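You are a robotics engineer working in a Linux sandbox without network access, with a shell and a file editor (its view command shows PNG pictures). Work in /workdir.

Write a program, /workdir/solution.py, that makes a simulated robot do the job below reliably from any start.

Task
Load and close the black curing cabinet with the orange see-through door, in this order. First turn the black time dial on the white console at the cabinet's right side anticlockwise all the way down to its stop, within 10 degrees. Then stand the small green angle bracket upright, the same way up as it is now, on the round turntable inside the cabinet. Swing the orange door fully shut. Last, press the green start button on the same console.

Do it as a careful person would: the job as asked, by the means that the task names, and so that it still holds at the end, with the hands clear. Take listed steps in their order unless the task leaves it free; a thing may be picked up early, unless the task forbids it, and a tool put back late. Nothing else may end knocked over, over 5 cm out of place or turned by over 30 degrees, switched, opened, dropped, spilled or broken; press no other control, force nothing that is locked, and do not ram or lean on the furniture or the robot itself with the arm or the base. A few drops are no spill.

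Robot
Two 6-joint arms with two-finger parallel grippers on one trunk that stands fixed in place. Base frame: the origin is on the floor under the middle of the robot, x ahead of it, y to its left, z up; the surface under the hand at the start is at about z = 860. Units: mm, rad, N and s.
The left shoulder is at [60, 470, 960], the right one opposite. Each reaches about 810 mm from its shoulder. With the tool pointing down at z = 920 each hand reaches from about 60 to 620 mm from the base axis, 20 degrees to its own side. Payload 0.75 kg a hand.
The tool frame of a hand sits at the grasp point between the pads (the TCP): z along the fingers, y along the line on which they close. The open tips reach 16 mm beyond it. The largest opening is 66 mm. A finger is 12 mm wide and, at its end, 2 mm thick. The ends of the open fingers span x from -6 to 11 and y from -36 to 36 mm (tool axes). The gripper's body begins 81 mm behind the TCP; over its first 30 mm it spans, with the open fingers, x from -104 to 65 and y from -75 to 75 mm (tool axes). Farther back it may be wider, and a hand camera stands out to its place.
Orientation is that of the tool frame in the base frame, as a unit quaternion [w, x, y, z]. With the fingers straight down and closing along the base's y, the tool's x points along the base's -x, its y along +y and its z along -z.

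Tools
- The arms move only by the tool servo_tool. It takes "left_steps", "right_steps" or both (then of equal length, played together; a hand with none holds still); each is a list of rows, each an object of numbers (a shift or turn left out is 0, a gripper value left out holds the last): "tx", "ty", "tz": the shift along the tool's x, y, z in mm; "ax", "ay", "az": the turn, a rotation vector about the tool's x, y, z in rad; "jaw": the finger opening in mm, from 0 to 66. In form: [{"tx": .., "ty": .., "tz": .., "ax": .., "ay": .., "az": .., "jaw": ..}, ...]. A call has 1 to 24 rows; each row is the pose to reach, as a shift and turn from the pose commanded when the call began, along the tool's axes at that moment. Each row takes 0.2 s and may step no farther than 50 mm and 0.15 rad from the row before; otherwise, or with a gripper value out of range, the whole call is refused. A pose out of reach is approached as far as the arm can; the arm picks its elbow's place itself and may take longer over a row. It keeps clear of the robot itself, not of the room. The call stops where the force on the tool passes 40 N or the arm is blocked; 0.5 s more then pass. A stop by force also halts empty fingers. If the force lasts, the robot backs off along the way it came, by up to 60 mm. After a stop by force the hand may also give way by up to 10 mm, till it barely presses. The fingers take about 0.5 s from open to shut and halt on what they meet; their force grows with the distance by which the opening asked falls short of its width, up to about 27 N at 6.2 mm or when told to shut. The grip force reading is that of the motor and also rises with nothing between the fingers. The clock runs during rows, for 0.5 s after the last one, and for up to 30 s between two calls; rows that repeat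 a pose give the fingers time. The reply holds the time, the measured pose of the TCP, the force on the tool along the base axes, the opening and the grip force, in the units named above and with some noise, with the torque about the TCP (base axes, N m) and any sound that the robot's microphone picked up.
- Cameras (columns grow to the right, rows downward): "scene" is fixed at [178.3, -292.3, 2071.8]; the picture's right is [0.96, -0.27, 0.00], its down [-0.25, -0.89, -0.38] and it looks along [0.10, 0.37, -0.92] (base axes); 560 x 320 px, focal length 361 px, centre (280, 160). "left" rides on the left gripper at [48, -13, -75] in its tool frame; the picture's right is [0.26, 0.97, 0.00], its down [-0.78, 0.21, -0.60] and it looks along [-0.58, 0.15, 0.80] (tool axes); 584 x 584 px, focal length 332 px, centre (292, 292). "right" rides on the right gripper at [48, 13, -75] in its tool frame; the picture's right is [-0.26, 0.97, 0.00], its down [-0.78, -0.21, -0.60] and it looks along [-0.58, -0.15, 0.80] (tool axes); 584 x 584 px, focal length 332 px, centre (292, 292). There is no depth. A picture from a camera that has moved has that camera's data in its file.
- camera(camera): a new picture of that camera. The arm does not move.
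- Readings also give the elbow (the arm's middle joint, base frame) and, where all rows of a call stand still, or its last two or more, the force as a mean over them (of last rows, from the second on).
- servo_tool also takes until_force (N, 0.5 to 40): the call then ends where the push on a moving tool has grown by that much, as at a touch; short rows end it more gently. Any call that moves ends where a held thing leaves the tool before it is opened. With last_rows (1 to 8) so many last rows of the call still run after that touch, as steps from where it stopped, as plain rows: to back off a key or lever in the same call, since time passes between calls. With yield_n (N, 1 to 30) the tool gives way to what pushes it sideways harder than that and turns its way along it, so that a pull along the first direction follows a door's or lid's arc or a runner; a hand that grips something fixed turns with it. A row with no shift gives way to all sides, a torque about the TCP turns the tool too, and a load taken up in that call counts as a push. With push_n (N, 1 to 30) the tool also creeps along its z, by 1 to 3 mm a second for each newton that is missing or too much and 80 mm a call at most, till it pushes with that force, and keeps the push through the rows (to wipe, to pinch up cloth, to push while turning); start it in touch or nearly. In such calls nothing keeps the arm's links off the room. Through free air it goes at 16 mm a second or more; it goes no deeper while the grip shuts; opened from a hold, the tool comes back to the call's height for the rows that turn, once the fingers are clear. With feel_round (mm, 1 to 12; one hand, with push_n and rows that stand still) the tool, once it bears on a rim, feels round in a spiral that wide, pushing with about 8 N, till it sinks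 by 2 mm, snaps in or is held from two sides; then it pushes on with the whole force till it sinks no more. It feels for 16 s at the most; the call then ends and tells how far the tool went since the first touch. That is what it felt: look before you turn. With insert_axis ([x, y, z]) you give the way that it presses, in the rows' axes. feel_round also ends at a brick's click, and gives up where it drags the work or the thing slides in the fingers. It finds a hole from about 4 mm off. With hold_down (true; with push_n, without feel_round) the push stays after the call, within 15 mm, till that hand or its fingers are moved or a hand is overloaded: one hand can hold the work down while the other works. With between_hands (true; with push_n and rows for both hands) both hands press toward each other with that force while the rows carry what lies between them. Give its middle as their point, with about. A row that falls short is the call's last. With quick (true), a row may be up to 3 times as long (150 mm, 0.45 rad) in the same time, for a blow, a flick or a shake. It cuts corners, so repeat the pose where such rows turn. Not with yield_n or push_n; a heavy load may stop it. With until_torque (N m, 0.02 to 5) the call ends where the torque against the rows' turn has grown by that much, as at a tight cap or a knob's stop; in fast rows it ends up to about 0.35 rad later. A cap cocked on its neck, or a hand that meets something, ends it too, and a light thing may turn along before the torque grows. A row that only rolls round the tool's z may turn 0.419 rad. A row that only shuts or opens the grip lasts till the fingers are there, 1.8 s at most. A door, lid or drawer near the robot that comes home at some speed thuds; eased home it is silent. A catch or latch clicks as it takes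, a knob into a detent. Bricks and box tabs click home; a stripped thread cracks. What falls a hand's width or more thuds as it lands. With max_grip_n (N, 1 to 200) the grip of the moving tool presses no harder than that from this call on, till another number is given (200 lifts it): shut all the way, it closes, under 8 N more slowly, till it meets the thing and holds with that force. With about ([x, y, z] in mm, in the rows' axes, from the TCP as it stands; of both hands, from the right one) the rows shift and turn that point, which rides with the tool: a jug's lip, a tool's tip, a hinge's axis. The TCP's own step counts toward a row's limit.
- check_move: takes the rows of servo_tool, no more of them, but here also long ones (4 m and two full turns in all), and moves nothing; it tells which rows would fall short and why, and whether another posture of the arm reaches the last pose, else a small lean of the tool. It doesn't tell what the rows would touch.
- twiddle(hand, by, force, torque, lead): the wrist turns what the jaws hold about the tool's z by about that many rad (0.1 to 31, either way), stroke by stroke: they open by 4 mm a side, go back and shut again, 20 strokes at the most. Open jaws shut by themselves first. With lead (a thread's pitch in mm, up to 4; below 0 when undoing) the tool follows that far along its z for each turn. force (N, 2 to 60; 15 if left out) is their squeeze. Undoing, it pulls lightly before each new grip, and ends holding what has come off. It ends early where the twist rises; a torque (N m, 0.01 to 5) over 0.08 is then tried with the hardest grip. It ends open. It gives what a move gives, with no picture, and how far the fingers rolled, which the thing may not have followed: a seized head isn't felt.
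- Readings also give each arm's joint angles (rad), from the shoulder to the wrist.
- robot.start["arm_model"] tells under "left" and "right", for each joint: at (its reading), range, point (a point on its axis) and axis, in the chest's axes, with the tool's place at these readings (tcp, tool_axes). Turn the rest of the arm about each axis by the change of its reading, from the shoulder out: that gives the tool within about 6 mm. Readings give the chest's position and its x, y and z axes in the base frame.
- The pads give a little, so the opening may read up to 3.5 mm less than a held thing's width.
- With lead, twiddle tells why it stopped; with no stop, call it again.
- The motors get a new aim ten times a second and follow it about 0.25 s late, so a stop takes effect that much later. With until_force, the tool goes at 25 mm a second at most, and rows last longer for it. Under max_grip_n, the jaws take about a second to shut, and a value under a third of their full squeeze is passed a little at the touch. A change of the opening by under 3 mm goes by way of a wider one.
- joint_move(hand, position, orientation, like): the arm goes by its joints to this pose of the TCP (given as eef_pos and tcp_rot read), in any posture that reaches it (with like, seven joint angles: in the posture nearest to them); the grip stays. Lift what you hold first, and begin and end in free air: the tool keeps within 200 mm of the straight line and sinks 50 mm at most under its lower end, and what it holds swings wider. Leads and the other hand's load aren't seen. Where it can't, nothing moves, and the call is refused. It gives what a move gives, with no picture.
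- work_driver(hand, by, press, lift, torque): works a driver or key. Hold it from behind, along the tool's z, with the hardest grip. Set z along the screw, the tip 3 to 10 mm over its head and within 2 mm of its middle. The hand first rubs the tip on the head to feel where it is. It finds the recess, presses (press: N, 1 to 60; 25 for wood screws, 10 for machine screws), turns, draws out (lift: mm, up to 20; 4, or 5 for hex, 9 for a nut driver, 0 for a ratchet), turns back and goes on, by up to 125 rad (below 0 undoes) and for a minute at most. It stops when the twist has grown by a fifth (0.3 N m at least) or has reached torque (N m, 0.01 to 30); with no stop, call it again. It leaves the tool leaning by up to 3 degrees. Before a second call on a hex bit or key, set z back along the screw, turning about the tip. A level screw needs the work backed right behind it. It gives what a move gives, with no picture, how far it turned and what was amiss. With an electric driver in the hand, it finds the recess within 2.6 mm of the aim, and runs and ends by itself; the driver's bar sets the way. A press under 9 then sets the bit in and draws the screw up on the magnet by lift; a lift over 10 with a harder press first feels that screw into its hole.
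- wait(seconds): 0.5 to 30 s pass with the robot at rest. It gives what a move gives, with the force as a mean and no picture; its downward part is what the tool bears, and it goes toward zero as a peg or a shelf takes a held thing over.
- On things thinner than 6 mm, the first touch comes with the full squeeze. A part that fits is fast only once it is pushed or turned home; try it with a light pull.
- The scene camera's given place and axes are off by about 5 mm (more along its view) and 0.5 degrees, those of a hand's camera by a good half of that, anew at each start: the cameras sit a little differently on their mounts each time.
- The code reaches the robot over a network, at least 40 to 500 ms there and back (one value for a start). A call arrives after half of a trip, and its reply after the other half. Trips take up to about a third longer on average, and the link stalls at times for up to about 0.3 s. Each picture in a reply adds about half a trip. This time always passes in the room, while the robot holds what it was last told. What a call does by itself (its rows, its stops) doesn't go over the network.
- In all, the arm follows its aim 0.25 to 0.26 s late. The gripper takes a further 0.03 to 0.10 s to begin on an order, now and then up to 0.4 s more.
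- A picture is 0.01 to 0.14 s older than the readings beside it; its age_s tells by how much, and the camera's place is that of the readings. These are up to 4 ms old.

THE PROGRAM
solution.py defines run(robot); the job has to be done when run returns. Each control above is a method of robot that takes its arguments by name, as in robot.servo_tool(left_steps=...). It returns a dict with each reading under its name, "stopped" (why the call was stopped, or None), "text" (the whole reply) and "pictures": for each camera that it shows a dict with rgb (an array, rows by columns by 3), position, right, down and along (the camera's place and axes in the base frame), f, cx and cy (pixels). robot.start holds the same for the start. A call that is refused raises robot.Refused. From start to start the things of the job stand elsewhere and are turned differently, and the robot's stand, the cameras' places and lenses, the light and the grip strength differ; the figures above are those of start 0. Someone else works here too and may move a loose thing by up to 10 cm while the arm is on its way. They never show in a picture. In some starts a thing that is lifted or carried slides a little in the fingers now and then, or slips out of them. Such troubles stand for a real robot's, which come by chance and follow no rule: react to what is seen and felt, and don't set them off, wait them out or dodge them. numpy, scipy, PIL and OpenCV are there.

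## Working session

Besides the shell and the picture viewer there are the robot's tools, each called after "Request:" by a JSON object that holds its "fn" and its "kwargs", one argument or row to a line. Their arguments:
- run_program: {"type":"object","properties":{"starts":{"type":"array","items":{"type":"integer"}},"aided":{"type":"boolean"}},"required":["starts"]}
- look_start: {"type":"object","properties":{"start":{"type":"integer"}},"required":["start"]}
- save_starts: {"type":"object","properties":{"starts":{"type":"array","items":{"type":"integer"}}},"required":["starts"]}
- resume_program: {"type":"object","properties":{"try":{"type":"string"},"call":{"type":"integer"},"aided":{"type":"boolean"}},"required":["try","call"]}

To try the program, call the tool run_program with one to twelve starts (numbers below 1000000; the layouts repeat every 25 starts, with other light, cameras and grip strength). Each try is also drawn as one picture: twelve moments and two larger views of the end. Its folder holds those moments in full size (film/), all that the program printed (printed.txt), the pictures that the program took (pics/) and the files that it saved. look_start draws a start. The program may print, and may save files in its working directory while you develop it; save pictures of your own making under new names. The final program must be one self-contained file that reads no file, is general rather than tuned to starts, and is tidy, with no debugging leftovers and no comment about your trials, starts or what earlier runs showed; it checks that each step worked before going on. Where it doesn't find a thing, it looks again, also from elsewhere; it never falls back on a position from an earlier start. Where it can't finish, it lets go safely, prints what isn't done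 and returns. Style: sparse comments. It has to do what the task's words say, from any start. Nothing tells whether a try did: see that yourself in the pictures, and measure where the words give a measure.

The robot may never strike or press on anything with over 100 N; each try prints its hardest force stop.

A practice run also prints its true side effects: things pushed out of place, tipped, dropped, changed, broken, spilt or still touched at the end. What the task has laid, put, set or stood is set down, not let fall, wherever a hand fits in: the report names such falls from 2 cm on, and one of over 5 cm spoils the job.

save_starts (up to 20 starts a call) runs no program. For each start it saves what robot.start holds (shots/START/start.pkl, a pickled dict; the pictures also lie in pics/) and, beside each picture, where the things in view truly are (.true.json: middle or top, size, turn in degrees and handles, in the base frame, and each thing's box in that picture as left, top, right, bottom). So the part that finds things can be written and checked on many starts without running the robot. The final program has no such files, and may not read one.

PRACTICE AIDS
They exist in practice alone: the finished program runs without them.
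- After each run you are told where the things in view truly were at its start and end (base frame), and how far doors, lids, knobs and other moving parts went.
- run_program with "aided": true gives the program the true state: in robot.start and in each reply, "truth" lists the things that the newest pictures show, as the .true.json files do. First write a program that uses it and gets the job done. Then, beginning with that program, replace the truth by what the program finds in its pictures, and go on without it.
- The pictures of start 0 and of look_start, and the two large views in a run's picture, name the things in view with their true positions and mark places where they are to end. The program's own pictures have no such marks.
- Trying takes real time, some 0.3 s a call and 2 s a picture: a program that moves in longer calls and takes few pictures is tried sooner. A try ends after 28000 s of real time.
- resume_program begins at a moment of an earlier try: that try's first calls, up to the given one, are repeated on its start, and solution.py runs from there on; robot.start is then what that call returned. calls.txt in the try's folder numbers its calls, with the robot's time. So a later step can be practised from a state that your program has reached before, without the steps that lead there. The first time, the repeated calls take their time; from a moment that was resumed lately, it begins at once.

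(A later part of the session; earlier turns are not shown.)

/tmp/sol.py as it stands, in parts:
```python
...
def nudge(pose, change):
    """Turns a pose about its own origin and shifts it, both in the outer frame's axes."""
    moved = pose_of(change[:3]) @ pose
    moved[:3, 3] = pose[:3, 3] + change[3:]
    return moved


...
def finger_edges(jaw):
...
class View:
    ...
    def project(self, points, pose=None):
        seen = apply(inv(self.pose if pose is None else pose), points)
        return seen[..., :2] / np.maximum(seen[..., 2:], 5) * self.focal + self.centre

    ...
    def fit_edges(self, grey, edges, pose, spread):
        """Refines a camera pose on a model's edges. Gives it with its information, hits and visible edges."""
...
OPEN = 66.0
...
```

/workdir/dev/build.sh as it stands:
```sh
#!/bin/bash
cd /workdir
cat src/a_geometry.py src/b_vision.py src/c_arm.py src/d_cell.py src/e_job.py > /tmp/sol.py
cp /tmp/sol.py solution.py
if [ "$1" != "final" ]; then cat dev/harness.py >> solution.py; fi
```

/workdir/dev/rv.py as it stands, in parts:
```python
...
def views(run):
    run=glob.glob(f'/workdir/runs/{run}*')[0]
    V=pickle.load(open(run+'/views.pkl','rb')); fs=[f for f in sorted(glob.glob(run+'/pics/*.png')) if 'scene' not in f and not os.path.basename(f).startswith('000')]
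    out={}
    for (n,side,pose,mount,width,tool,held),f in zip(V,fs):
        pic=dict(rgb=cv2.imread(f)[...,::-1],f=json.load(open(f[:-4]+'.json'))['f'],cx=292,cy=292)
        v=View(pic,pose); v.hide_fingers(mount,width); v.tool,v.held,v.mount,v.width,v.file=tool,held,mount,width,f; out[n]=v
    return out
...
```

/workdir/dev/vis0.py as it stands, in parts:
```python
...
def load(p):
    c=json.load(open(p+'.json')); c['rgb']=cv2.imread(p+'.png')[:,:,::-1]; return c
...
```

```bash
cd /workdir && cat dev/harness.py dev/sum.py dev/ed.py; ls runs/014_start111; cat runs/014_start111/log.txt | cut -c1-220 | head -150
```

```text
# ---- development logging ----
import time, pickle, traceback
np.set_printoptions(suppress=True, linewidth=200, precision=1)
_LOG = open("log.txt", "w"); _VIEWS = []; _J = []; _MOV = []; _N = [0]
def log(*a):
    print(*a, file=_LOG, flush=True)
def _p(pose):
    return f"{pose[:3,3].round(1)} h{heading_of(pose)/DEG:.1f} tilt{np.arccos(np.clip(pose[2,2],-1,1))/DEG:.1f}"
def _wrap(cls, name, show):
    f = getattr(cls, name)
    def g(self, *a, **k):
        t = time.process_time()
        try:
            r = f(self, *a, **k)
        except Exception as e:
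            log(f"  !{name}: {type(e).__name__} {e}"); raise
        try:
            m = show(self, r, *a, **k)
            if m is not None: log(f"{name} [{time.process_time()-t:.1f}s] {m}")
        except Exception:
            log(traceback.format_exc())
        return r
    setattr(cls, name, g)
def _fol(s, r, path, speed=28, touching=False, **k):
    _MOV.append((s.side, s.readings.copy(), None if s.aim is None else s.aim.copy(), paced(path, speed)[-3:] , touching, speed, s.held is not None))
    e = difference(s.tool, s.tool_at(path[-1])); t = s.reply["text"]
    snd = ""
    return f"#{_N[0]} {s.side[0]} t{s.reply['clock']} tcp{s.tool[:3,3].round(0)} e{e[3:]} {norm(e[:3])/DEG:.1f}d F{np.round(s.reply[s.side+'_ft_force']).astype(int)} w{s.width} q{(s.joints*100).round().astype(int)} {'T' if touching else ''} {snd or ''}"
def _view(s, r, picture=None):
    _VIEWS.append((_N[0], s.side, r.pose.copy(), s.mount.copy(), s.width, s.tool, None if s.held is None else s.held.copy()))
    return f"#{_N[0]} {s.side} share{s.mount_share:.2f} dm{(s.mount-s.stated_mount)[:3,3]}"
_wrap(Arm, "follow", _fol)
_wrap(Arm, "view", _view)
_wrap(Arm, "resync", lambda s, r: s.side)
_wrap(Arm, "grip", lambda s, r, j, **k: f"#{_N[0]} {s.side[0]} {j} -> {s.width} F{s.reply[s.side+'_gripper_force']}")
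_wrap(Arm, "learn", lambda s, r, v: f"{r} cab{_p(s.shoulder@inv(s.origin))} off{s.offsets/DEG} res{difference(s.tool@s.mount, v.pose)[3:]}")
_wrap(Cell, "measure_door", lambda s, r: f"{s.door/DEG:.1f}")
_wrap(Job, "read_console", lambda s, r, arm: f"{r[0]/DEG:.1f} hidden{np.isnan(r[1]).mean():.2f}")
def same_text(a, b, f=same_text):
    m = ~np.isnan(a + b); log("corr", round(np.corrcoef(a[m], b[m])[0, 1], 2)); return f(a, b)
_wrap(View, "find_bracket", lambda s, r, *a: r and f"{a[0]} {_p(r[0])} miss{r[1]:.2f}" or "none")
_wrap(Job, "check_hold", lambda s, r, arm, c: f"{r} {_p(arm.tool@inv(arm.held))}")
_wrap(Job, "plan_delivery", lambda s, r, *a: f"{r.arm.side} room{r.room:.1f} grasp{[i for i,g in enumerate(GRASPS+DRAGS) if g is r.grasp]} goal{_p(r.goal)}")
for _n in ("find_console", "turn_dial", "load_bracket", "shut_door", "put_back", "press_start"):
    _wrap(Job, _n, lambda s, r: f"DONE #{_N[0]}")
_wrap(Job, "__init__", lambda s, r, robot: _J.append(s))
class _Robot:
    def __init__(s, r): s.r = r; s.start = r.start; s.Refused = r.Refused
    def __getattr__(s, n):
        f = getattr(s.r, n)
        def g(**k):
            _N[0] += 1; r = f(**k)
            notes = [l for l in r["text"].split("\n") if l.strip() and (l.split(":")[0] not in r or l.startswith("heard")) and n != "camera"]
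            if notes: log(f"  note #{_N[0]} {n}", notes)
            return r
        return g
_run = run
def run(robot):
    try:
        _run(_Robot(robot))
    finally:
        pickle.dump(_VIEWS, open("views.pkl", "wb")); pickle.dump(_MOV, open("mov.pkl", "wb"))
import sys,glob,re
for d in sorted(glob.glob(f'/workdir/runs/{sys.argv[1]}_*')):
    L=open(d+'/log.txt').read().split('\n'); out=[]; cab={}; side=None; emax=0; fmax=0
    for l in L:
        if l.startswith('view'): side=l.split()[3][0]; share=l.split()[4][5:]
        if l.startswith('follow'):
            F=[float(x) for x in re.search(r'F\[(.*?)\]',l).group(1).split()]; fmax=max(fmax,sum(f*f for f in F)**.5)
        if l.startswith('learn'):
            if 'False' in l: out.append('L-')
            else: cab[side]=re.search(r'cab\[(.*?)\] h(\S+)',l).group(1).split()+[share]
        elif l.startswith('read_console'): out.append('dial'+l.split()[2])
        elif l.startswith('corr'): out.append('c'+l.split()[1])
        elif l.startswith('measure_door'): out.append('door'+l.split()[2])
        elif l.startswith('plan_delivery'): out.append('\n   P'+l.split()[2][0]+re.sub(r'\s+',' ',l[l.index('room')+4:l.index(' tilt')]))
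        elif l.startswith('find_bracket'):
            m=re.search(r'\[([^\]]*)\] h(\S+) .* miss(\S+)',l[20:]); out.append('(%s h%.0f m%s)'%(','.join('%.0f'%float(x) for x in m.group(1).split()[:2]),float(m.group(2)),m.group(3)) if m else '(none)')
        elif l.startswith('check_hold'): out.append('H%s/%s'%(l.split()[2][:4],l.split('tilt')[1]))
        elif l.startswith('grip') and l.split()[4]=='0': out.append('w'+l.split()[6])
        elif l.startswith('  note') and not re.search(r"\['heard: [clik, ]*'\]|as much as was asked",l): out.append('\n   '+l.strip()[:170])
        elif l.startswith('  !') and 'as much as was' not in l: out.append('\n   '+l.strip()[:130])
        elif 'DONE' in l: out.append('|')
    print(d.split('/')[-1],cab,'Fmax%.0f'%fmax,'\n  ',' '.join(out))
def sub(p,pairs):
    p='/workdir/'+p; s=open(p).read()
    for a,b in pairs:
        if isinstance(a,tuple):
            i=s.index(a[0]); j=s.index(a[1],i) if a[1] else len(s); s=s[:i]+b+s[j:]
        else:
            assert a in s,a
            s=s.replace(a,b)
    open(p,'w').write(s)
calls.txt
film
film.png
log.txt
mov.pkl
pics
printed.txt
solution.py
views.pkl
resync [0.0s] right
follow [0.0s] #2 r t1.8 tcp[ 257. -245.  333.] e[ 0.2 -0.3 -0.7] 0.1d F[4 5 3] w66.2 q[ 85 -18 131   0 190  85]  
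resync [0.0s] left
follow [0.0s] #4 l t4.0 tcp[272.  64. 333.] e[-0.3  1.8  1. ] 0.3d F[ 0 -2 -6] w66.0 q[-109   52   33    0  213 -109]  
resync [0.0s] left
follow [0.0s] #6 l t9.0 tcp[251. 471. 354.] e[ 1.9  0.9 -2.2] 0.3d F[ 8 -2 12] w66.0 q[  0 -50 151   0 199   0]  
follow [0.0s] #7 r t10.6 tcp[ 378. -269.  335.] e[ 0.  -0.9 -2.5] 0.7d F[ 4  4 10] w66.2 q[ 72 -17 139 -29 149  56]  
view [0.1s] #8 right share0.50 dm[0. 0. 0.]
learn [0.0s] True cab[ 551.9 -265.2  861.3] h0.0 tilt0.0 off[-0.2 -0.2 -0.2 -1.8 -2.1  0.8] res[0.3 0.  0.3]
find_console [0.2s] DONE #8
follow [0.0s] #9 r t13.9 tcp[-115. -159.  230.] e[ 1.  -0.7  1.4] 0.7d F[13 -4  6] w66.2 q[ -22  -21  189   75  117 -132]  
view [0.1s] #10 right share0.52 dm[0.  2.7 0.3]
learn [0.0s] True cab[ 548.8 -262.4  861.5] h-0.2 tilt0.0 off[ 0.9 -0.4 -0.1 -2.8 -1.6  1.9] res[ 0.3 -0.  -0.5]
follow [0.0s] #11 r t16.4 tcp[-11. -68. 256.] e[-0.5 -2.   0.4] 0.5d F[-25  -5 -16] w66.2 q[  22   40   83   16  170 -125]  
view [0.1s] #12 right share0.70 dm[-1.2  3.   4.4]
learn [0.0s] True cab[ 550.9 -259.4  857.2] h-0.2 tilt0.0 off[ 0.9 -0.2 -0.  -2.7 -1.7  1.8] res[-1.5  0.6 -0.2]
follow [0.0s] #13 r t19.1 tcp[-64. -46. 171.] e[-0.4 -0.1 -0.2] 0.3d F[15  4  2] w66.2 q[ 36  -9 198   2  47 -65]  
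view [0.1s] #14 right share0.70 dm[-1.2  3.   4.4]
learn [0.1s] True cab[ 550.8 -259.2  857.3] h-0.2 tilt0.0 off[ 0.9 -0.2 -0.  -2.7 -1.7  1.8] res[ 0.1 -0.3  0.6]
follow [0.0s] #15 r t21.7 tcp[-57. -80. 239.] e[ 1.5 -1.8  0.9] 0.5d F[-16  -2  -9] w66.2 q[ 14   5 148  37 124 -20]  
view [0.1s] #16 right share0.70 dm[-1.2  3.   4.4]
learn [0.1s] True cab[ 550.8 -259.3  857.3] h-0.2 tilt0.0 off[ 0.9 -0.2 -0.  -2.6 -1.7  1.8] res[-0.1 -0.3 -0.2]
follow [0.0s] #17 r t23.2 tcp[-50. -29. 195.] e[-0.7  2.  -0.4] 0.3d F[3 0 8] w66.2 q[ 39   6 161   0  94   0]  
view [0.1s] #18 right share0.70 dm[-1.2  3.   4.4]
learn [0.1s] True cab[ 550.8 -259.3  857.3] h-0.2 tilt0.0 off[ 0.9 -0.2 -0.1 -2.6 -1.6  1.8] res[-0.5 -0.5 -0.2]
read_console [0.2s] 50.3 hidden0.08
follow [0.0s] #19 r t27.1 tcp[-47.  -1. 101.] e[-0.9  1.2 -1.4] 0.4d F[2 2 7] w34.0 q[  62   15  196 -102   52  227]  
follow [0.0s] #20 r t28.1 tcp[-33.  -3.  92.] e[ 1.1 -0.7  0.4] 0.3d F[-13  -7   2] w34.0 q[  59   20  193 -105   50  230]  
follow [0.0s] #21 r t29.3 tcp[-20.  -2.  79.] e[0.8 0.7 0.1] 0.2d F[-12  -7   2] w34.0 q[  58   26  190 -108   48  232]  
grip [0.0s] #22 r 0 -> 27.9 F28.2
  note #23 servo_tool ['heard: click, click']
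follow [0.0s] #23 r t35.7 tcp[-20.  -1.  78.] e[ 0.8 -3.5 -0.9] 2.9d F[-8 -7  0] w28.1 q[  58   26  189 -106   50   53] T 
  !grip: Trouble the right arm stopped: out of reach
resync [0.0s] right
follow [0.0s] #26 r t39.3 tcp[-21.  -1.  84.] e[-1.2 -0.7 -0.3] 0.2d F[-1 -2 -9] w33.8 q[  58   25  188 -104   50   51]  
follow [0.0s] #27 r t40.7 tcp[-55.  -0. 112.] e[-0.6  0.6 -1.8] 0.2d F[12  8 -3] w33.8 q[ 63  12 195 -97  57  46]  
grip [0.0s] #28 r 66.0 -> 65.6 F0.1
follow [0.0s] #29 r t45.7 tcp[-81. -15. 172.] e[-0.3 -0.6  0.6] 0.5d F[  0   0 -10] w65.6 q[ 58  -7 196 -57  61  83]  
view [0.1s] #30 right share0.70 dm[-1.2  3.   4.4]
learn [0.1s] True cab[ 551.1 -259.2  857.2] h-0.2 tilt0.0 off[ 1.  -0.1 -0.1 -2.6 -1.7  1.9] res[ 0.2 -0.7  0.6]
read_console [0.2s] -49.1 hidden0.08
turn_dial [1.2s] DONE #30
follow [0.0s] #31 r t49.6 tcp[-177.  117.  324.] e[ 0.6 -1.5 -0.9] 0.6d F[-16 -11 -15] w65.6 q[ 64  15 106  38 158 -80]  
view [0.1s] #32 right share0.70 dm[-1.2  3.   4.4]
measure_door [0.2s] 100.0
follow [0.0s] #33 r t51.5 tcp[-187.  179.  242.] e[ 1.5 -0.6 -0.4] 0.7d F[-16 -19 -15] w65.6 q[ 85  37  95  15 162 -65]  
view [0.1s] #34 right share0.70 dm[-1.2  3.   4.4]
follow [0.0s] #35 r t53.1 tcp[-114.  101.  241.] e[-0.8 -0.1 -1.7] 0.3d F[-20 -14 -14] w65.6 q[ 60  40  91  22 169 -97]  
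view [0.1s] #36 right share0.70 dm[-1.2  3.   4.4]
follow [0.0s] #37 r t55.5 tcp[-141.  -43.  155.] e[ 0.2  0.1 -0.6] 0.2d F[17 10  3] w65.6 q[ 51  26 140 -11 171 -44]  
view [0.1s] #38 right share0.77 dm[0.  2.6 0. ]
find_bracket [0.2s] green [-161.1  -80.1    0.2] h70.8 tilt0.0 miss0.34
plan_delivery [0.1s] right room16.6 grasp[4] goal[ 58. 234.  22.] h-170.0 tilt0.0
follow [0.0s] #40 r t62.6 tcp[-140.  -20.   75.] e[-0.1  0.5  0.4] 0.3d F[-17 -14  -1] w65.6 q[ 69  66 122 -42 197 258]  
view [0.1s] #41 right share0.77 dm[0.  2.6 0. ]
find_bracket [0.1s] green [-164.1  -81.5    1.3] h74.9 tilt0.1 miss0.69
follow [0.0s] #42 r t64.4 tcp[-153.  -45.   49.] e[ 1.   0.9 -1.6] 0.2d F[16 14 -3] w65.6 q[ 68  59 144 -45 181 258]  
follow [0.0s] #43 r t65.2 tcp[-154.  -45.   50.] e[ 0.7  0.2 -0.6] 0.0d F[16 13 -3] w65.6 q[ 68  59 144 -45 180 258]  
view [0.1s] #44 right share0.77 dm[0.  2.6 0. ]
find_bracket [0.1s] green [-164.9  -80.7    1.3] h68.6 tilt0.0 miss0.61
follow [0.0s] #45 r t66.5 tcp[-157.  -56.   39.] e[-2.4 -0.7 -1.5] 0.6d F[1 2 3] w65.6 q[ 64  61 145 -40 181 264]  
follow [0.0s] #46 r t67.4 tcp[-153.  -55.   41.] e[1.5 0.8 0.4] 0.3d F[-17 -11   0] w65.6 q[ 64  61 143 -41 182 265]  
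follow [0.0s] #47 r t68.8 tcp[-162.  -72.   23.] e[-0.1  1.2  0.2] 0.6d F[16 12 -4] w65.6 q[ 62  58 154 -41 172 266]  
grip [0.0s] #48 r 0 -> 49.3 F28.4
follow [0.0s] #49 r t75.1 tcp[-93. 231.  55.] e[-0.6 -2.1 -4.1] 0.8d F[-11 -17   1] w49.3 q[102  60 140 -90  78 141]  
view [0.0s] #50 right share0.77 dm[0.  2.6 0. ]
check_hold [0.0s] 0.17863285693062506 [-88.8 230.9  34.6] h-170.4 tilt2.0
follow [0.0s] #51 r t77.5 tcp[ 53. 232.  55.] e[-0.2 -1.5 -1. ] 0.5d F[-23 -24  -2] w49.3 q[ 81  96  73 -65  84  93]  
view [0.0s] #52 right share0.77 dm[0.  2.6 0. ]
check_hold [0.0s] 0.06000294092445957 [ 58.  231.8  34.3] h-170.0 tilt0.4
follow [0.0s] #53 r t78.6 tcp[ 53. 232.  46.] e[-0.2 -0.9 -2.3] 0.2d F[3 3 6] w49.3 q[ 81  97  74 -66  82  95]  
follow [0.0s] #54 r t79.5 tcp[ 53. 234.  45.] e[-0.3  1.3  0.9] 0.5d F[-18 -18   5] w49.3 q[ 81  97  75 -67  82  95]  
follow [0.0s] #55 r t80.3 tcp[ 52. 235.  45.] e[-0.2  1.2  3.2] 0.4d F[6 8 9] w49.3 q[ 81  97  75 -67  81  96]  
resync [0.0s] right
follow [0.0s] #58 r t83.7 tcp[ 54. 234.  54.] e[0.6 0.7 5.3] 0.8d F[ -1  -2 -10] w66.2 q[ 81  97  74 -67  82  96]  
follow [0.0s] #59 r t85.5 tcp[-14. 222.  55.] e[ 0.8 -0.3  0.7] 0.4d F[17 20 -4] w66.2 q[ 89  72 120 -86  71 126]  
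grip [0.0s] #60 r 66.0 -> 66.2 F0.0
view [0.1s] #61 right share0.77 dm[0.  2.6 0. ]
find_bracket [0.1s] green [ 60.  234.9  24.1] h-174.4 tilt0.0 miss0.60
load_bracket [1.7s] DONE #61
follow [0.0s] #62 r t90.5 tcp[-294.  244.  322.] e[-1.  -0.   0.6] 0.4d F[ 1  2 -7] w66.2 q[125  24  94 -22 149  42]  
view [0.1s] #63 right share0.77 dm[0.  2.6 0. ]
measure_door [0.2s] 98.5
follow [0.0s] #64 r t92.5 tcp[-258.  219.  237.] e[ 0.3  0.2 -1.6] 0.3d F[1 3 7] w66.2 q[111  31 106  -9 153  36]  
view [0.1s] #65 right share0.77 dm[0.  2.6 0. ]
follow [0.0s] #66 r t94.1 tcp[-189.  135.  238.] e[-2.7 -0.2 -0.2] 0.4d F[14 17 10] w66.2 q[ 86  18 124  -1 146   2]  
view [0.1s] #67 right share0.77 dm[0.  2.6 0. ]
follow [0.0s] #68 r t96.5 tcp[-51. -11. 193.] e[ 1.2 -0.4  0.6] 0.4d F[17  9  5] w66.2 q[ 51  11 156 -23 100  46]  
view [0.1s] #69 right share0.77 dm[0.  2.6 0. ]
learn [0.1s] True cab[ 548.  -261.8  861.6] h-0.2 tilt0.0 off[ 0.9 -0.2 -0.2 -2.6 -1.4  1.8] res[-0.8 -0.  -0.1]
read_console [0.2s] -49.6 hidden0.13
follow [0.0s] #70 r t100.3 tcp[-298. -209.  355.] e[-0.3  0.   0.3] 0.3d F[  0   1 -11] w66.2 q[  1 -50 150  -1 200   0]  
follow [0.0s] #71 l t105.1 tcp[-138.  410.  217.] e[-0.7 -1.1  1. ] 0.5d F[-17   9  -5] w0.0 q[-41  40 120 -86 166 169]  
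follow [0.0s] #73 l t111.3 tcp[-88. 224. 212.] e[-0.3  0.2 -4.2] 0.9d F[-12  23  -7] w0.0 q[-105   63   84   60  104  -84] T 
resync [0.0s] left
follow [0.0s] #75 l t113.5 tcp[-130.  239.  230.] e[-0.7  0.3  1.1] 0.6d F[ 12 -23   7] w0.0 q[-110   47  104   65  103  -93]  
follow [0.0s] #76 l t118.8 tcp[-304.  727.  357.] e[ 0.1 -1.6 -2. ] 0.8d F[10  0 10] w0.0 q[  0 -50 151  -1 200   0]  
follow [0.0s] #77 r t122.7 tcp[-249.  175.  322.] e[-0.1 -1.2  0.9] 0.2d F[ -8 -17 -13] w66.2 q[119  15 104 -40 160  82]  
view [0.1s] #78 right share0.77 dm[0.  2.6 0. ]
measure_door [0.2s] 13.5
follow [0.0s] #79 r t125.6 tcp[-114.  181.  225.] e[ 3.5 -1.9 -3.3] 0.6d F[1 6 5] w0.0 q[ 116   55  111 -121  154  165]  
  note #80 servo_tool ['heard: click']
follow [0.0s] #80 r t127.6 tcp[-54. 164. 226.] e[-6.6  1.2 -2.2] 0.7d F[-6 10  0] w0.0 q[  98   33  146 -129   95  158] T 
resync [0.0s] right
follow [0.0s] #82 r t130.0 tcp[-102.  164.  234.] e[ 0.2  0.4 -1.2] 0.2d F[11 17  2] w0.0 q[ 108   25  156 -130  103  163]  
follow [0.0s] #83 r t132.0 tcp[-255.  227.  269.] e[-0.3  1.  -0.3] 0.6d F[ -4 -22 -11] w65.7 q[136  34 106 -76 157 133]  
view [0.1s] #84 right share0.77 dm[0.  2.6 0. ]
measure_door [0.2s] 0.5
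follow [0.0s] #85 r t135.3 tcp[-55.   9. 192.] e[-2.8 -0.9 -0. ] 0.6d F[-15 -10  -6] w65.7 q[ 61  17 146 -38 115  84]  
view [0.1s] #86 right share0.77 dm[0.  2.6 0. ]
learn [0.1s] True cab[ 547.9 -261.9  861.6] h-0.2 tilt0.0 off[ 0.8 -0.3 -0.2 -2.6 -1.5  1.8] res[-0.9 -0.1  0. ]
read_console [0.2s] -49.7 hidden0.07
corr 0.18
shut_door [1.4s] DONE #86
put_back [0.0s] DONE #86
follow [0.0s] #87 r t137.4 tcp[-39. -67. 100.] e[1.2 0.9 0.3] 0.4d F[14  7  0] w0.0 q[ 44   6 207 -99  39 127]  
follow [0.0s] #88 r t138.4 tcp[-26. -70.  88.] e[-0.1 -1.9  0.5] 0.2d F[-14  -5   1] w0.0 q[  42   11  205 -104   35  130]  
follow [0.0s] #89 r t139.6 tcp[-18. -67.  79.] e[-0.3  0.9 -0.7] 0.5d F[-14  -5   3] w0.0 q[  41   15  203 -107   34  133]  
  note #90 servo_tool ['heard: click']
  !follow: Trouble the right arm stopped: stopped in row 9 (right hand): the force on the tool changed by as much as was asked; the commanded pose now lies on the row's line, as far along as the tool got
resync [0.0s] right
  note #92 servo_tool ['heard: click, click, click, click']
  !follow: Trouble the right arm stopped: stopped in row 2 (right hand): the force on the tool passed its limit at 40 N (the readings are from after the stop); the commanded pose is now the measured one
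  note #93 joint_move ['heard: click, click']
resync [0.0s] right
  note #94 servo_tool ['heard: click, click, click']
follow [0.0s] #94 r t145.6 tcp[-17. -63.  81.] e[-1.5  0.3  0.8] 0.4d F[ 0 -2 -8] w0.0 q[  42   15  202 -106   34  131]  
follow [0.0s] #95 r t147.0 tcp[-52. -62. 110.] e[-1.1  1.3 -1.7] 0.5d F[14  6 -3] w0.0 q[ 46   1 209 -93  41 119]  
grip [0.0s] #96 r 66.0 -> 66.1 F0.1
follow [0.0s] #97 r t150.3 tcp[-77. -13. 171.] e[0.4 0.1 1.8] 0.5d F[  0  -2 -10] w66.1 q[ 58  -7 195 -58  61  82]  
view [0.1s] #98 right share0.77 dm[0.  2.6 0. ]
learn [0.1s] True cab[ 547.6 -261.7  861.6] h-0.2 tilt0.0 off[ 0.9 -0.3 -0.1 -2.6 -1.5  1.8] res[-0.7  0.2 -0.3]
read_console [0.3s] -49.1 hidden0.08
corr 0.44
press_start [0.4s] DONE #98
follow [0.0s] #99 r t154.2 tcp[-297. -206.  355.] e[0.4 3.4 0.3] 0.4d F[  1   0 -12] w66.1 q[  2 -50 150   0 200   2]  
```

```bash
cd /workdir && for d in runs/014_*; do echo "== $d"; grep -A22 "put_back .*DONE" $d/log.txt | cut -c1-170 | sed -n 4,13p; done; cat runs/014_start111/calls.txt | sed -n 20,28p | cut -c1-400
```

```text
== runs/014_start100
follow [0.0s] #175 l t297.7 tcp[-28. -67.  87.] e[-0.1  0.7  1.4] 0.6d F[ 15 -28  -2] w0.0 q[-107   94   76  101  107 -142]  
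follow [0.0s] #176 l t299.0 tcp[-21. -68.  75.] e[-0.9  0.1 -3.8] 0.5d F[-15  25   2] w0.0 q[-105   98   72   99  107 -139]  
  note #177 servo_tool ['heard: click, click']
  !follow: Trouble the left arm stopped: stopped in row 8 (left hand): the force on the tool changed by as much as was asked; the commanded pose now lies on the row's lin
resync [0.0s] left
follow [0.0s] #179 l t303.7 tcp[-42. -67. 100.] e[0.  0.4 1.3] 0.4d F[ 14 -27  -2] w0.0 q[-109   89   80  100  110 -142]  
follow [0.0s] #180 l t305.3 tcp[-81. -10. 168.] e[-0.2  0.1 -0.9] 0.1d F[ 12 -22   2] w65.7 q[-106   61   97   74  125 -126]  
view [0.1s] #181 left share0.92 dm[-1.7 -0.2  2.2]
learn [0.1s] True cab[536.2  33.6 857.1] h-0.2 tilt0.0 off[ 0.8 -0.5  0.1 -4.7  0.3  0.6] res[-0.4  0.3 -0.1]
read_console [0.3s] -48.9 hidden0.00
== runs/014_start105
follow [0.0s] #108 r t170.8 tcp[-25. -68.  88.] e[1.4 0.  0.4] 0.4d F[-10  -9   1] w0.1 q[  63    8  212 -117   50  157]  
follow [0.0s] #109 r t171.9 tcp[-16. -66.  82.] e[2.  1.3 1.6] 0.4d F[-13  -7   0] w0.1 q[  62   11  210 -118   48  158]  
  note #110 servo_tool ['heard: click']
  !follow: Trouble the right arm stopped: stopped in row 8 (right hand): the force on the tool changed by as much as was asked; the commanded pose now lies on the row's l
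resync [0.0s] right
  note #112 servo_tool ['heard: click']
follow [0.0s] #112 r t176.1 tcp[-39. -68.  99.] e[ 0.8 -0.8 -0.8] 0.3d F[13  9 -3] w0.1 q[  66    2  214 -111   53  152]  
follow [0.0s] #113 r t177.6 tcp[-79.   3. 168.] e[-0.4 -0.1  0.9] 0.3d F[ -1  -1 -10] w65.8 q[ 88  -1 189 -80  88 130]  
view [0.0s] #114 right share0.98 dm[-0.8  0.6 -0.8]
learn [0.1s] True cab[ 496.8 -209.   859.6] h0.0 tilt0.0 off[-0.   0.1 -0.6  0.5 -0.4 -3. ] res[-0.3  0.3  0.2]
== runs/014_start107
follow [0.0s] #102 r t183.0 tcp[-26. -67.  87.] e[-0.4  0.7 -0.3] 0.2d F[-10 -16  -1] w0.0 q[ 98  49 148 -94  87 151]  
follow [0.0s] #103 r t184.2 tcp[-17. -68.  80.] e[ 0.4 -0.4 -0. ] 0.4d F[-11 -15   1] w0.0 q[ 96  51 147 -94  86 150]  
  note #104 servo_tool ['heard: click']
  !follow: Trouble the right arm stopped: stopped in row 10 (right hand): the force on the tool changed by as much as was asked; the commanded pose now lies on the row's 
resync [0.0s] right
  note #106 servo_tool ['heard: click']
follow [0.0s] #106 r t188.7 tcp[-40. -69. 101.] e[-0.  -1.3  1.1] 0.3d F[12 16 -2] w0.0 q[100  44 151 -92  90 149]  
follow [0.0s] #107 r t190.2 tcp[-75. -21. 171.] e[-0.  -0.6  1.1] 0.3d F[  0  -2 -10] w65.5 q[106  36 137 -69  92 109]  
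view [0.0s] #108 right share0.95 dm[ 0.2 -2.4  0.4]
learn [0.1s] True cab[497.2 -12.8 857.8] h-0.1 tilt0.0 off[ 0.5 -0.3  0.5 -1.9 -1.7 -1.9] res[ 0.1 -0.6 -0.5]
== runs/014_start108
follow [0.0s] #86 r t145.0 tcp[-20. -67.  78.] e[-0.1  0.5 -0.3] 0.2d F[-12  -3   1] w0.0 q[  38   -5  244 -218   39  242]  
  note #87 servo_tool ['heard: click']
  !follow: Trouble the right arm stopped: stopped in row 7 (right hand): the force on the tool changed by as much as was asked; the commanded pose now lies on the row's l
resync [0.0s] right
follow [0.0s] #89 r t149.4 tcp[-40. -67.  98.] e[ 1.5  0.2 -0.8] 0.4d F[12  5 -5] w0.0 q[  41  -16  248 -195   37  220]  
follow [0.0s] #90 r t152.0 tcp[-77.  22. 164.] e[ 0.2 -0.5 -2.1] 0.5d F[-8 -9 -5] w65.8 q[ 79 -16 207 -82  91 139]  
view [0.1s] #91 right share0.60 dm[-3.2 -1.  -0.5]
learn [0.1s] True cab[ 482.  -310.1  858.7] h-0.1 tilt0.0 off[ 0.6  0.1 -0.  -1.4  3.1  2.6] res[-0.5 -0.8 -0.3]
read_console [0.3s] -50.7 hidden0.11
corr 0.45
== runs/014_start109
follow [0.0s] #106 r t152.3 tcp[-15. -67.  81.] e[0.2 0.5 0.1] 0.6d F[-14  -2   2] w0.2 q[ 22  28 176 -30  46  46]  
  note #107 servo_tool ['heard: click']
  !follow: Trouble the right arm stopped: stopped in row 10 (right hand): the force on the tool changed by as much as was asked; the commanded pose now lies on the row's 
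resync [0.0s] right
  note #109 servo_tool ['heard: click']
follow [0.0s] #109 r t157.0 tcp[-39. -66.  99.] e[-0.5  1.6 -2.2] 0.8d F[17  2 -4] w0.2 q[ 24  19 182 -32  51  46]  
follow [0.0s] #110 r t158.5 tcp[-78.   3. 170.] e[ 0.2 -3.1  0.9] 0.5d F[14  5 -1] w65.6 q[ 46   3 184 -55  62  78]  
view [0.1s] #111 right share0.73 dm[-0.3 -3.9  0.2]
learn [0.1s] True cab[ 597.  -313.9  858.6] h-0.1 tilt0.0 off[ 0.5  0.2 -0.2 -2.1 -1.4 -0.9] res[-0.   0.9  0.2]
read_console [0.3s] -48.9 hidden0.05
== runs/014_start110
follow [0.0s] #85 r t168.9 tcp[-18. -68.  79.] e[-0.  -0.3 -0.7] 0.3d F[-10  -4   2] w0.0 q[  64    9  213 -119   49  161]  
  note #86 servo_tool ['heard: click']
  !follow: Trouble the right arm stopped: stopped in row 9 (right hand): the force on the tool changed by as much as was asked; the commanded pose now lies on the row's l
resync [0.0s] right
  note #88 servo_tool ['heard: click']
follow [0.0s] #88 r t174.5 tcp[-41. -68.  98.] e[-0.5 -0.4 -2.1] 0.4d F[11  8 -5] w0.0 q[  68    0  217 -111   54  154]  
follow [0.0s] #89 r t176.4 tcp[-79.  -2. 168.] e[-1.3 -1.  -2.2] 0.4d F[ 2  1 -8] w65.4 q[ 90  -4 193 -80  88 130]  
view [0.1s] #90 right share0.88 dm[1.6 4.1 1.1]
learn [0.1s] True cab[ 487.1 -207.3  858.5] h0.1 tilt0.0 off[-0.6 -0.2  0.1  2.2  1.  -0.4] res[-0.1 -0.2 -0.6]
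read_console [0.2s] -49.8 hidden0.07
== runs/014_start111
follow [0.0s] #89 r t139.6 tcp[-18. -67.  79.] e[-0.3  0.9 -0.7] 0.5d F[-14  -5   3] w0.0 q[  41   15  203 -107   34  133]  
  note #90 servo_tool ['heard: click']
  !follow: Trouble the right arm stopped: stopped in row 9 (right hand): the force on the tool changed by as much as was asked; the commanded pose now lies on the row's l
resync [0.0s] right
  note #92 servo_tool ['heard: click, click, click, click']
  !follow: Trouble the right arm stopped: stopped in row 2 (right hand): the force on the tool passed its limit at 40 N (the readings are from after the stop); the comman
  note #93 joint_move ['heard: click, click']
resync [0.0s] right
  note #94 servo_tool ['heard: click, click, click']
follow [0.0s] #94 r t145.6 tcp[-17. -63.  81.] e[-1.5  0.3  0.8] 0.4d F[ 0 -2 -8] w0.0 q[  42   15  202 -106   34  131]  
== runs/014_start124
follow [0.0s] #142 r t228.8 tcp[-18. -68.  80.] e[-0.2 -0.4 -0.1] 0.3d F[-12  -4   2] w0.0 q[  42   14  205 -111   34  137]  
  note #143 servo_tool ['heard: click']
  !follow: Trouble the right arm stopped: stopped in row 9 (right hand): the force on the tool changed by as much as was asked; the commanded pose now lies on the row's l
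resync [0.0s] right
  note #145 servo_tool ['heard: click']
follow [0.0s] #145 r t233.7 tcp[-39. -67. 100.] e[1.1 0.6 0.1] 0.3d F[14  6 -5] w0.0 q[  45    5  210 -103   39  130]  
follow [0.0s] #146 r t235.4 tcp[-76. -11. 169.] e[-1.  -0.9  0.4] 0.1d F[  0   0 -10] w66.1 q[ 60  -8 197 -59  61  85]  
view [0.0s] #147 right share1.00 dm[ 0.5  0.2 -1.6]
learn [0.1s] True cab[ 541.  -261.1  860.1] h-0.1 tilt0.0 off[ 0.2  0.  -0.2 -1.   0.7  1.1] res[-0.1  0.4 -0.1]
read_console [0.2s] -49.2 hidden0.06
20 28.1 s servo_tool
21 29.3 s servo_tool
22 30.5 s servo_tool
23 35.7 s servo_tool
24 37.5 s servo_tool
25 38.4 s joint_move
26 39.3 s servo_tool
27 40.7 s servo_tool
28 43.0 s servo_tool
```

```bash
cd /workdir && for d in runs/014_* runs/013_*; do echo "== $d" $(grep "^view" $d/log.txt | awk '{print $4,$5,$6,$7,$8,$9}' | uniq | tr '\n' ';'); done; cat dev/rv.py; ls runs/014_start111/pics | head -50
```

```text
== runs/014_start100 left share0.68 dm[-1.6 -0.3 1.7] ;left share0.88 dm[-1.6 -0.2 2. ];left share0.92 dm[-1.7 -0.2 2.2] ;right share0.53 dm[ 1.9 -2.5 -1.7];right share0.88 dm[ 2. -2.5 -1.9];left share0.92 dm[-1.7 -0.2 2.2] ;right share1.00 dm[ 2. -2.6 -2.;left share0.92 dm[-1.7 -0.2 2.2] ;
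== runs/014_start105 right share0.75 dm[-0.8 0.6 -0.8] ;right share0.77 dm[-0.9 0.8 -1. ];right share0.85 dm[-0.7 0.7 -1.4] ;right share0.87 dm[-0.8 0.6 -0.7] ;right share0.98 dm[-0.8 0.6 -0.8] ;
== runs/014_start107 right share0.62 dm[ 0.2 -2.3 0.3];right share0.95 dm[ 0.2 -2.4 0.4];left share0.88 dm[ 2. 2.8 -1.4];left share0.90 dm[ 2. 2.8 -1.4];right share0.95 dm[ 0.2 -2.4 0.4];left share0.90 dm[ 2. 2.8 -1.4];left share0.92 dm[ 1.9 2.7 -1.3];right share0.95 dm[ 0.2 -2.4 0.4];left share0.92 dm[ 1.9 2.7 -1.3];left share0.93 dm[ 2.2 2.7 -1.8];left share0.95 dm[ 2.2 2.7 -1.9];right share0.95 dm[ 0.2 -2.4 0.4];left share0.95 dm[ 2.2 2.7 -1.9];right share0.95 dm[ 0.2 -2.4 0.4];
== runs/014_start108 right share0.50 dm[0. 0. 0.] ;right share0.60 dm[-3.2 -1. -0.5] ;
== runs/014_start109 right share0.70 dm[-0.1 -3.9 0.9] ;right share0.73 dm[-0.3 -3.9 0.2] ;
== runs/014_start110 right share0.63 dm[1.8 4.1 0.3] ;right share0.70 dm[1.5 4.1 1.4] ;right share0.88 dm[1.6 4.1 1.1] ;
== runs/014_start111 right share0.50 dm[0. 0. 0.] ;right share0.52 dm[0. 2.7 0.3] ;right share0.70 dm[-1.2 3. 4.4] ;right share0.77 dm[0. 2.6 0. ];
== runs/014_start124 right share0.50 dm[0. 0. 0.] ;right share0.60 dm[ 0.7 0.1 -1.9];right share0.65 dm[ 0.4 0.2 -1.1];right share0.67 dm[ 0.6 0.3 -2.1];right share0.92 dm[ 0.6 0.1 -1.6];right share1.00 dm[ 0.5 0.2 -1.6];
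== runs/013_start124
import sys,glob,pickle,json,os; sys.path.insert(0,'/tmp')
from sol import *
np.set_printoptions(suppress=True,linewidth=200,precision=1)
def views(run):
    run=glob.glob(f'/workdir/runs/{run}*')[0]
    V=pickle.load(open(run+'/views.pkl','rb')); fs=[f for f in sorted(glob.glob(run+'/pics/*.png')) if 'scene' not in f and not os.path.basename(f).startswith('000')]
    out={}
    for (n,side,pose,mount,width,tool,held),f in zip(V,fs):
        pic=dict(rgb=cv2.imread(f)[...,::-1],f=json.load(open(f[:-4]+'.json'))['f'],cx=292,cy=292)
        v=View(pic,pose); v.hide_fingers(mount,width); v.tool,v.held,v.mount,v.width,v.file=tool,held,mount,width,f; out[n]=v
    return out
def line(im,v,a,b,c,k=1):
    P=np.linspace(a,b,40); P=P[apply(inv(v.pose),P)[:,2]>30]
    if len(P)>1: cv2.polylines(im,[np.round(np.clip((v.project(P)+.5)*k-.5,-5e3,5e3)).astype(np.int32)],False,c,1,cv2.LINE_AA)
def boxes(im,v,bl,c=(0,255,255)):
    for into,half in bl:
        C=np.array(list(product((-1,1),repeat=3)))
        for i,j in product(range(8),repeat=2):
            if i<j and (C[i]!=C[j]).sum()==1: line(im,v,apply(inv(into),C[i]*half),apply(inv(into),C[j]*half),c)
def brk(im,v,pose,c,k=1):
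    P=apply(pose,BRACKET)
    for i in range(5):
        for a,b in ((i,(i+1)%5),(5+i,5+(i+1)%5),(i,i+5)): line(im,v,P[a],P[b],c,k)
def bgr(v,gamma=1): return np.ascontiguousarray((255*(v.rgb[...,::-1]/255.)**gamma).astype(np.uint8))
def save(ims,out='/tmp/a.png',nc=3):
    ims=[i[::-1,::-1] for i in ims]
    while len(ims)%nc: ims.append(ims[0]*0)
    cv2.imwrite(out,np.vstack([np.hstack(ims[i:i+nc]) for i in range(0,len(ims),nc)]))
000_left.json
000_left.png
000_right.json
000_right.png
000_scene.json
000_scene.png
009_right.json
009_right.png
011_right.json
011_right.png
014_right.json
014_right.png
016_right.json
016_right.png
019_right.json
019_right.png
021_right.json
021_right.png
036_right.json
036_right.png
039_right.json
039_right.png
042_right.json
042_right.png
044_right.json
044_right.png
046_right.json
046_right.png
050_right.json
050_right.png
054_right.json
054_right.png
061_right.json
061_right.png
064_right.json
064_right.png
074_right.json
074_right.png
077_right.json
077_right.png
079_right.json
079_right.png
081_right.json
081_right.png
084_right.json
084_right.png
096_right.json
096_right.png
103_right.json
103_right.pnggrep: runs/013_start124/log.txt: No such file or directory
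```

```bash
cd /workdir && cat > /tmp/t.py <<'E'
import sys; sys.path.insert(0,'/workdir/dev')
from rv import *
import json
ims=[]
for run in ['014_start111','014_start108','014_start109','014_start124']:
    V=views(run)
    acc=None; k=0
    for n,v in V.items():
        if 'right' not in v.file or v.width<64.5: continue
        g=cv2.GaussianBlur(v.rgb,(0,0),0.6)
        acc=g if acc is None else np.maximum(acc,g); k+=1
        if k==5: break
    v=list(V.values())[2]
    a=np.ascontiguousarray(v.rgb[...,::-1]); b=np.ascontiguousarray(acc[...,::-1])
    ims+= [(255*(x[250:584,60:584]/255.)**0.6).astype(np.uint8) for x in (a,b)]
cv2.imwrite('/tmp/a.png',np.vstack([np.hstack(ims[i:i+2]) for i in range(0,8,2)]))
E
bash dev/build.sh; python /tmp/t.py
```

```text
(no output)
```

View /tmp/a.png

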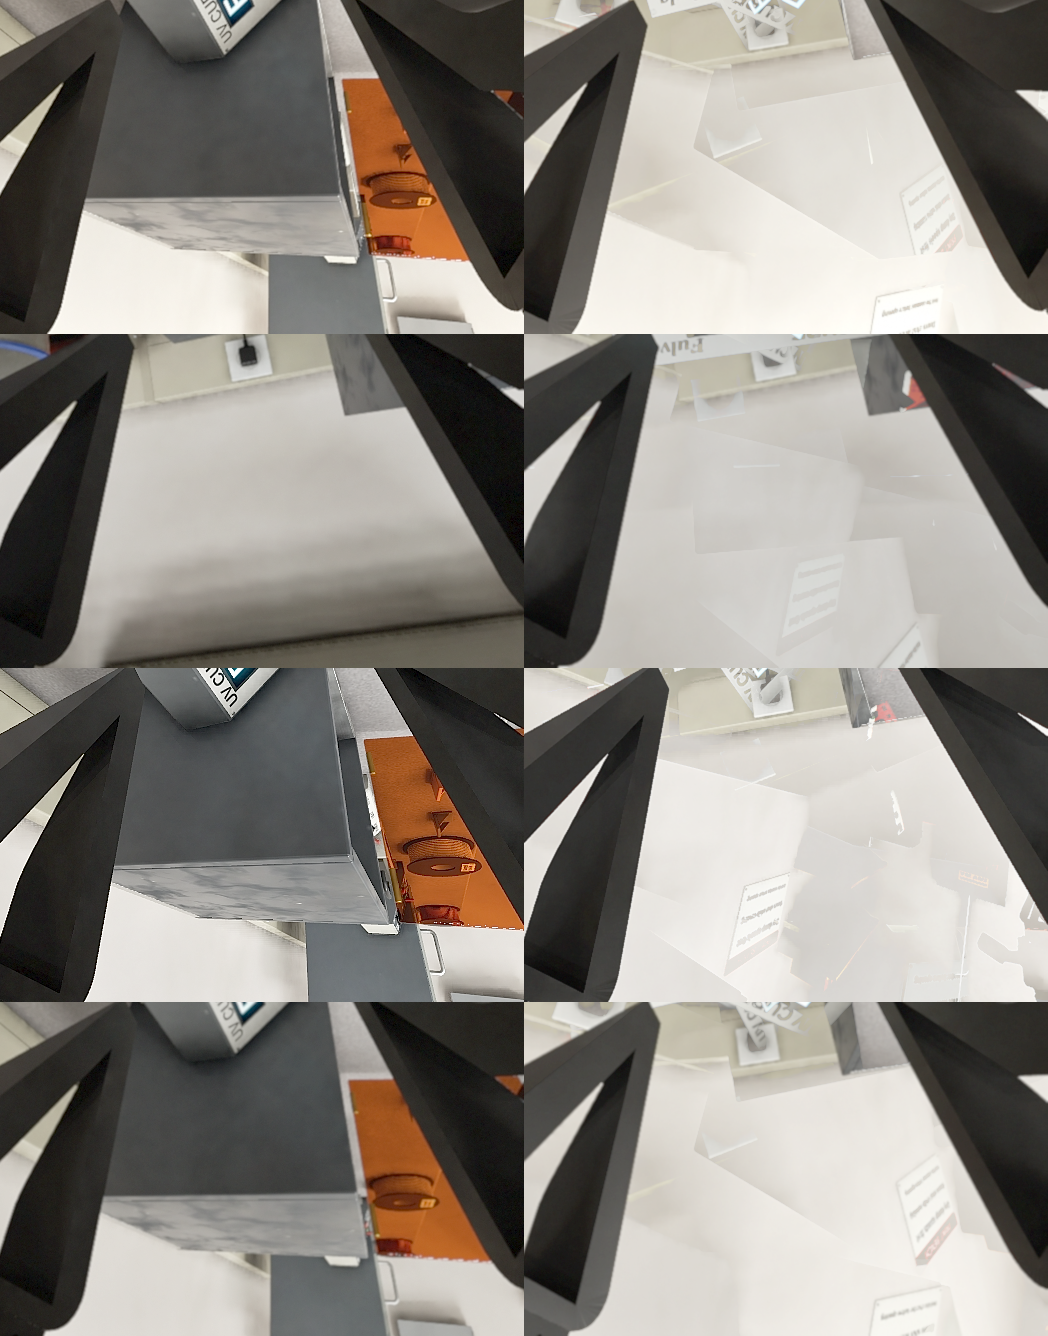

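```bash
cd /workdir && cat > /tmp/t.py <<'E'
import sys; sys.path.insert(0,'/workdir/dev')
from rv import *
import json
def fit(v,grey,mount):
    edges=finger_edges(OPEN)
    fits=[v.fit_edges(grey,lambda eye:edges,nudge(mount,np.array([0,0,0,x,y,0])),[1e-4]*3+[4]*3) for x,y in ((0,0),(3,3),(3,-3),(-3,3),(-3,-3))]
    pose,_,hits,_=max(fits,key=lambda f:f[2]); return pose,hits/len(edges[0])
ims=[]
for run in sorted(glob.glob('/workdir/runs/014_*')):
    V=views(os.path.basename(run))
    for side in ('right','left'):
        W=[v for v in V.values() if side in v.file and v.width>64.5]
        if not W: continue
        j=json.load(open(run+f'/pics/000_{side}.json'))
        sg=1 if side=='right' else -1
        stated=W[0].mount.copy(); stated[:3,3]=(48,13*sg,-75)
        acc=cv2.imread(run+f'/pics/000_{side}.png').max(2).astype(np.float32)
        out=[]
        for k,v in enumerate(W):
            acc=np.maximum(acc,v.rgb.max(2))
            if k in (0,2,4,8,len(W)-1):
                v.blind[:]=0
                p,s=fit(v,cv2.GaussianBlur(np.minimum(acc,170),(0,0),0.6),stated)
                out.append(f"{s:.2f}{(p-stated)[:3,3]}")
                if k==4:
                    im=cv2.resize(cv2.cvtColor(acc.astype(np.uint8),cv2.COLOR_GRAY2BGR),None,fx=2,fy=2)
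                    for q in v.project(finger_edges(OPEN)[0],p): cv2.circle(im,tuple(np.round(q*2+.5).astype(int)),1,(0,0,255),-1)
                    ims.append(im[430:830,100:1168])
        print(run[-3:],side[0],' '.join(out),'| old',(W[-1].mount-stated)[:3,3])
cv2.imwrite('/tmp/a.png',np.vstack([ims[i] for i in (0,5,8)]))
E
python /tmp/t.py
```

```text
100 r 1.00[ 2.3 -2.  -1.3] 1.00[ 2.3 -2.  -1.3] 1.00[ 2.2 -2.  -1.2] 1.00[ 2.2 -2.  -1.1] | old [ 2.2 -2.  -1.2]
100 l 1.00[-1.6 -0.9  2.9] 1.00[-1.6 -0.8  3. ] 1.00[-1.6 -0.8  3.1] 1.00[-1.6 -0.8  3.2] 1.00[-1.6 -0.9  3.4] | old [-1.7 -0.8  3.2]
105 r 0.98[-1.3  0.5 -0.6] 0.98[-1.4  0.5 -0.5] 0.97[-1.4  0.5 -0.5] 0.92[-1.4  0.5 -0.1] 1.00[-1.4  0.4 -0.1] | old [-1.4  0.4 -0.1]
107 r 0.97[ 1.2 -2.   0.8] 1.00[ 1.1 -2.   0.8] 1.00[ 1.1 -1.9  0.8] 1.00[ 1.1 -1.9  0.9] 1.00[ 1.1 -1.9  0.8] | old [ 1.2 -2.   0.8]
107 l 1.00[ 2.4  2.5 -0.5] 1.00[ 2.4  2.5 -0.6] 1.00[ 2.4  2.6 -0.6] 1.00[ 2.4  2.5 -0.4] 1.00[ 2.4  2.5 -0.3] | old [ 2.7  2.5 -0.8]
108 r 0.82[-2.5 -1.5  0.1] 0.93[-2.5 -1.5  0.2] 0.92[-2.5 -1.5  0.2] 0.92[-2.5 -1.5  0.3] 0.95[-2.5 -1.5  0.4] | old [-2.6 -1.4  0.1]
109 r 0.80[ 0.  -4.7  1.8] 0.80[ 0.  -4.7  1.8] 0.80[ 0.  -4.7  1.8] 0.80[ 0.  -4.7  1.9] 0.80[ 0.  -4.7  1.9] | old [-0.2 -4.7  1.2]
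110 r 0.73[2.  3.2 1.4] 0.83[2.  3.2 2. ] 0.90[2.  3.2 2. ] 0.92[2.  3.2 2. ] 1.00[2.  3.2 2. ] | old [2.1 3.4 2. ]
111 r 0.82[0.4 3.4 1.1] 0.80[0.4 3.4 1.1] 0.80[0.4 3.4 1.2] 0.82[0.4 3.4 1.3] 0.78[0.4 3.4 1.4] | old [0.4 3.4 1. ]
124 r 0.93[ 1.5 -0.4 -1.6] 0.93[ 1.5 -0.4 -1.5] 0.87[ 1.5 -0.4 -1.5] 0.83[ 1.4 -0.4 -1.4] 0.83[ 1.4 -0.4 -1.1] | old [ 1.4 -0.5 -1. ]
```

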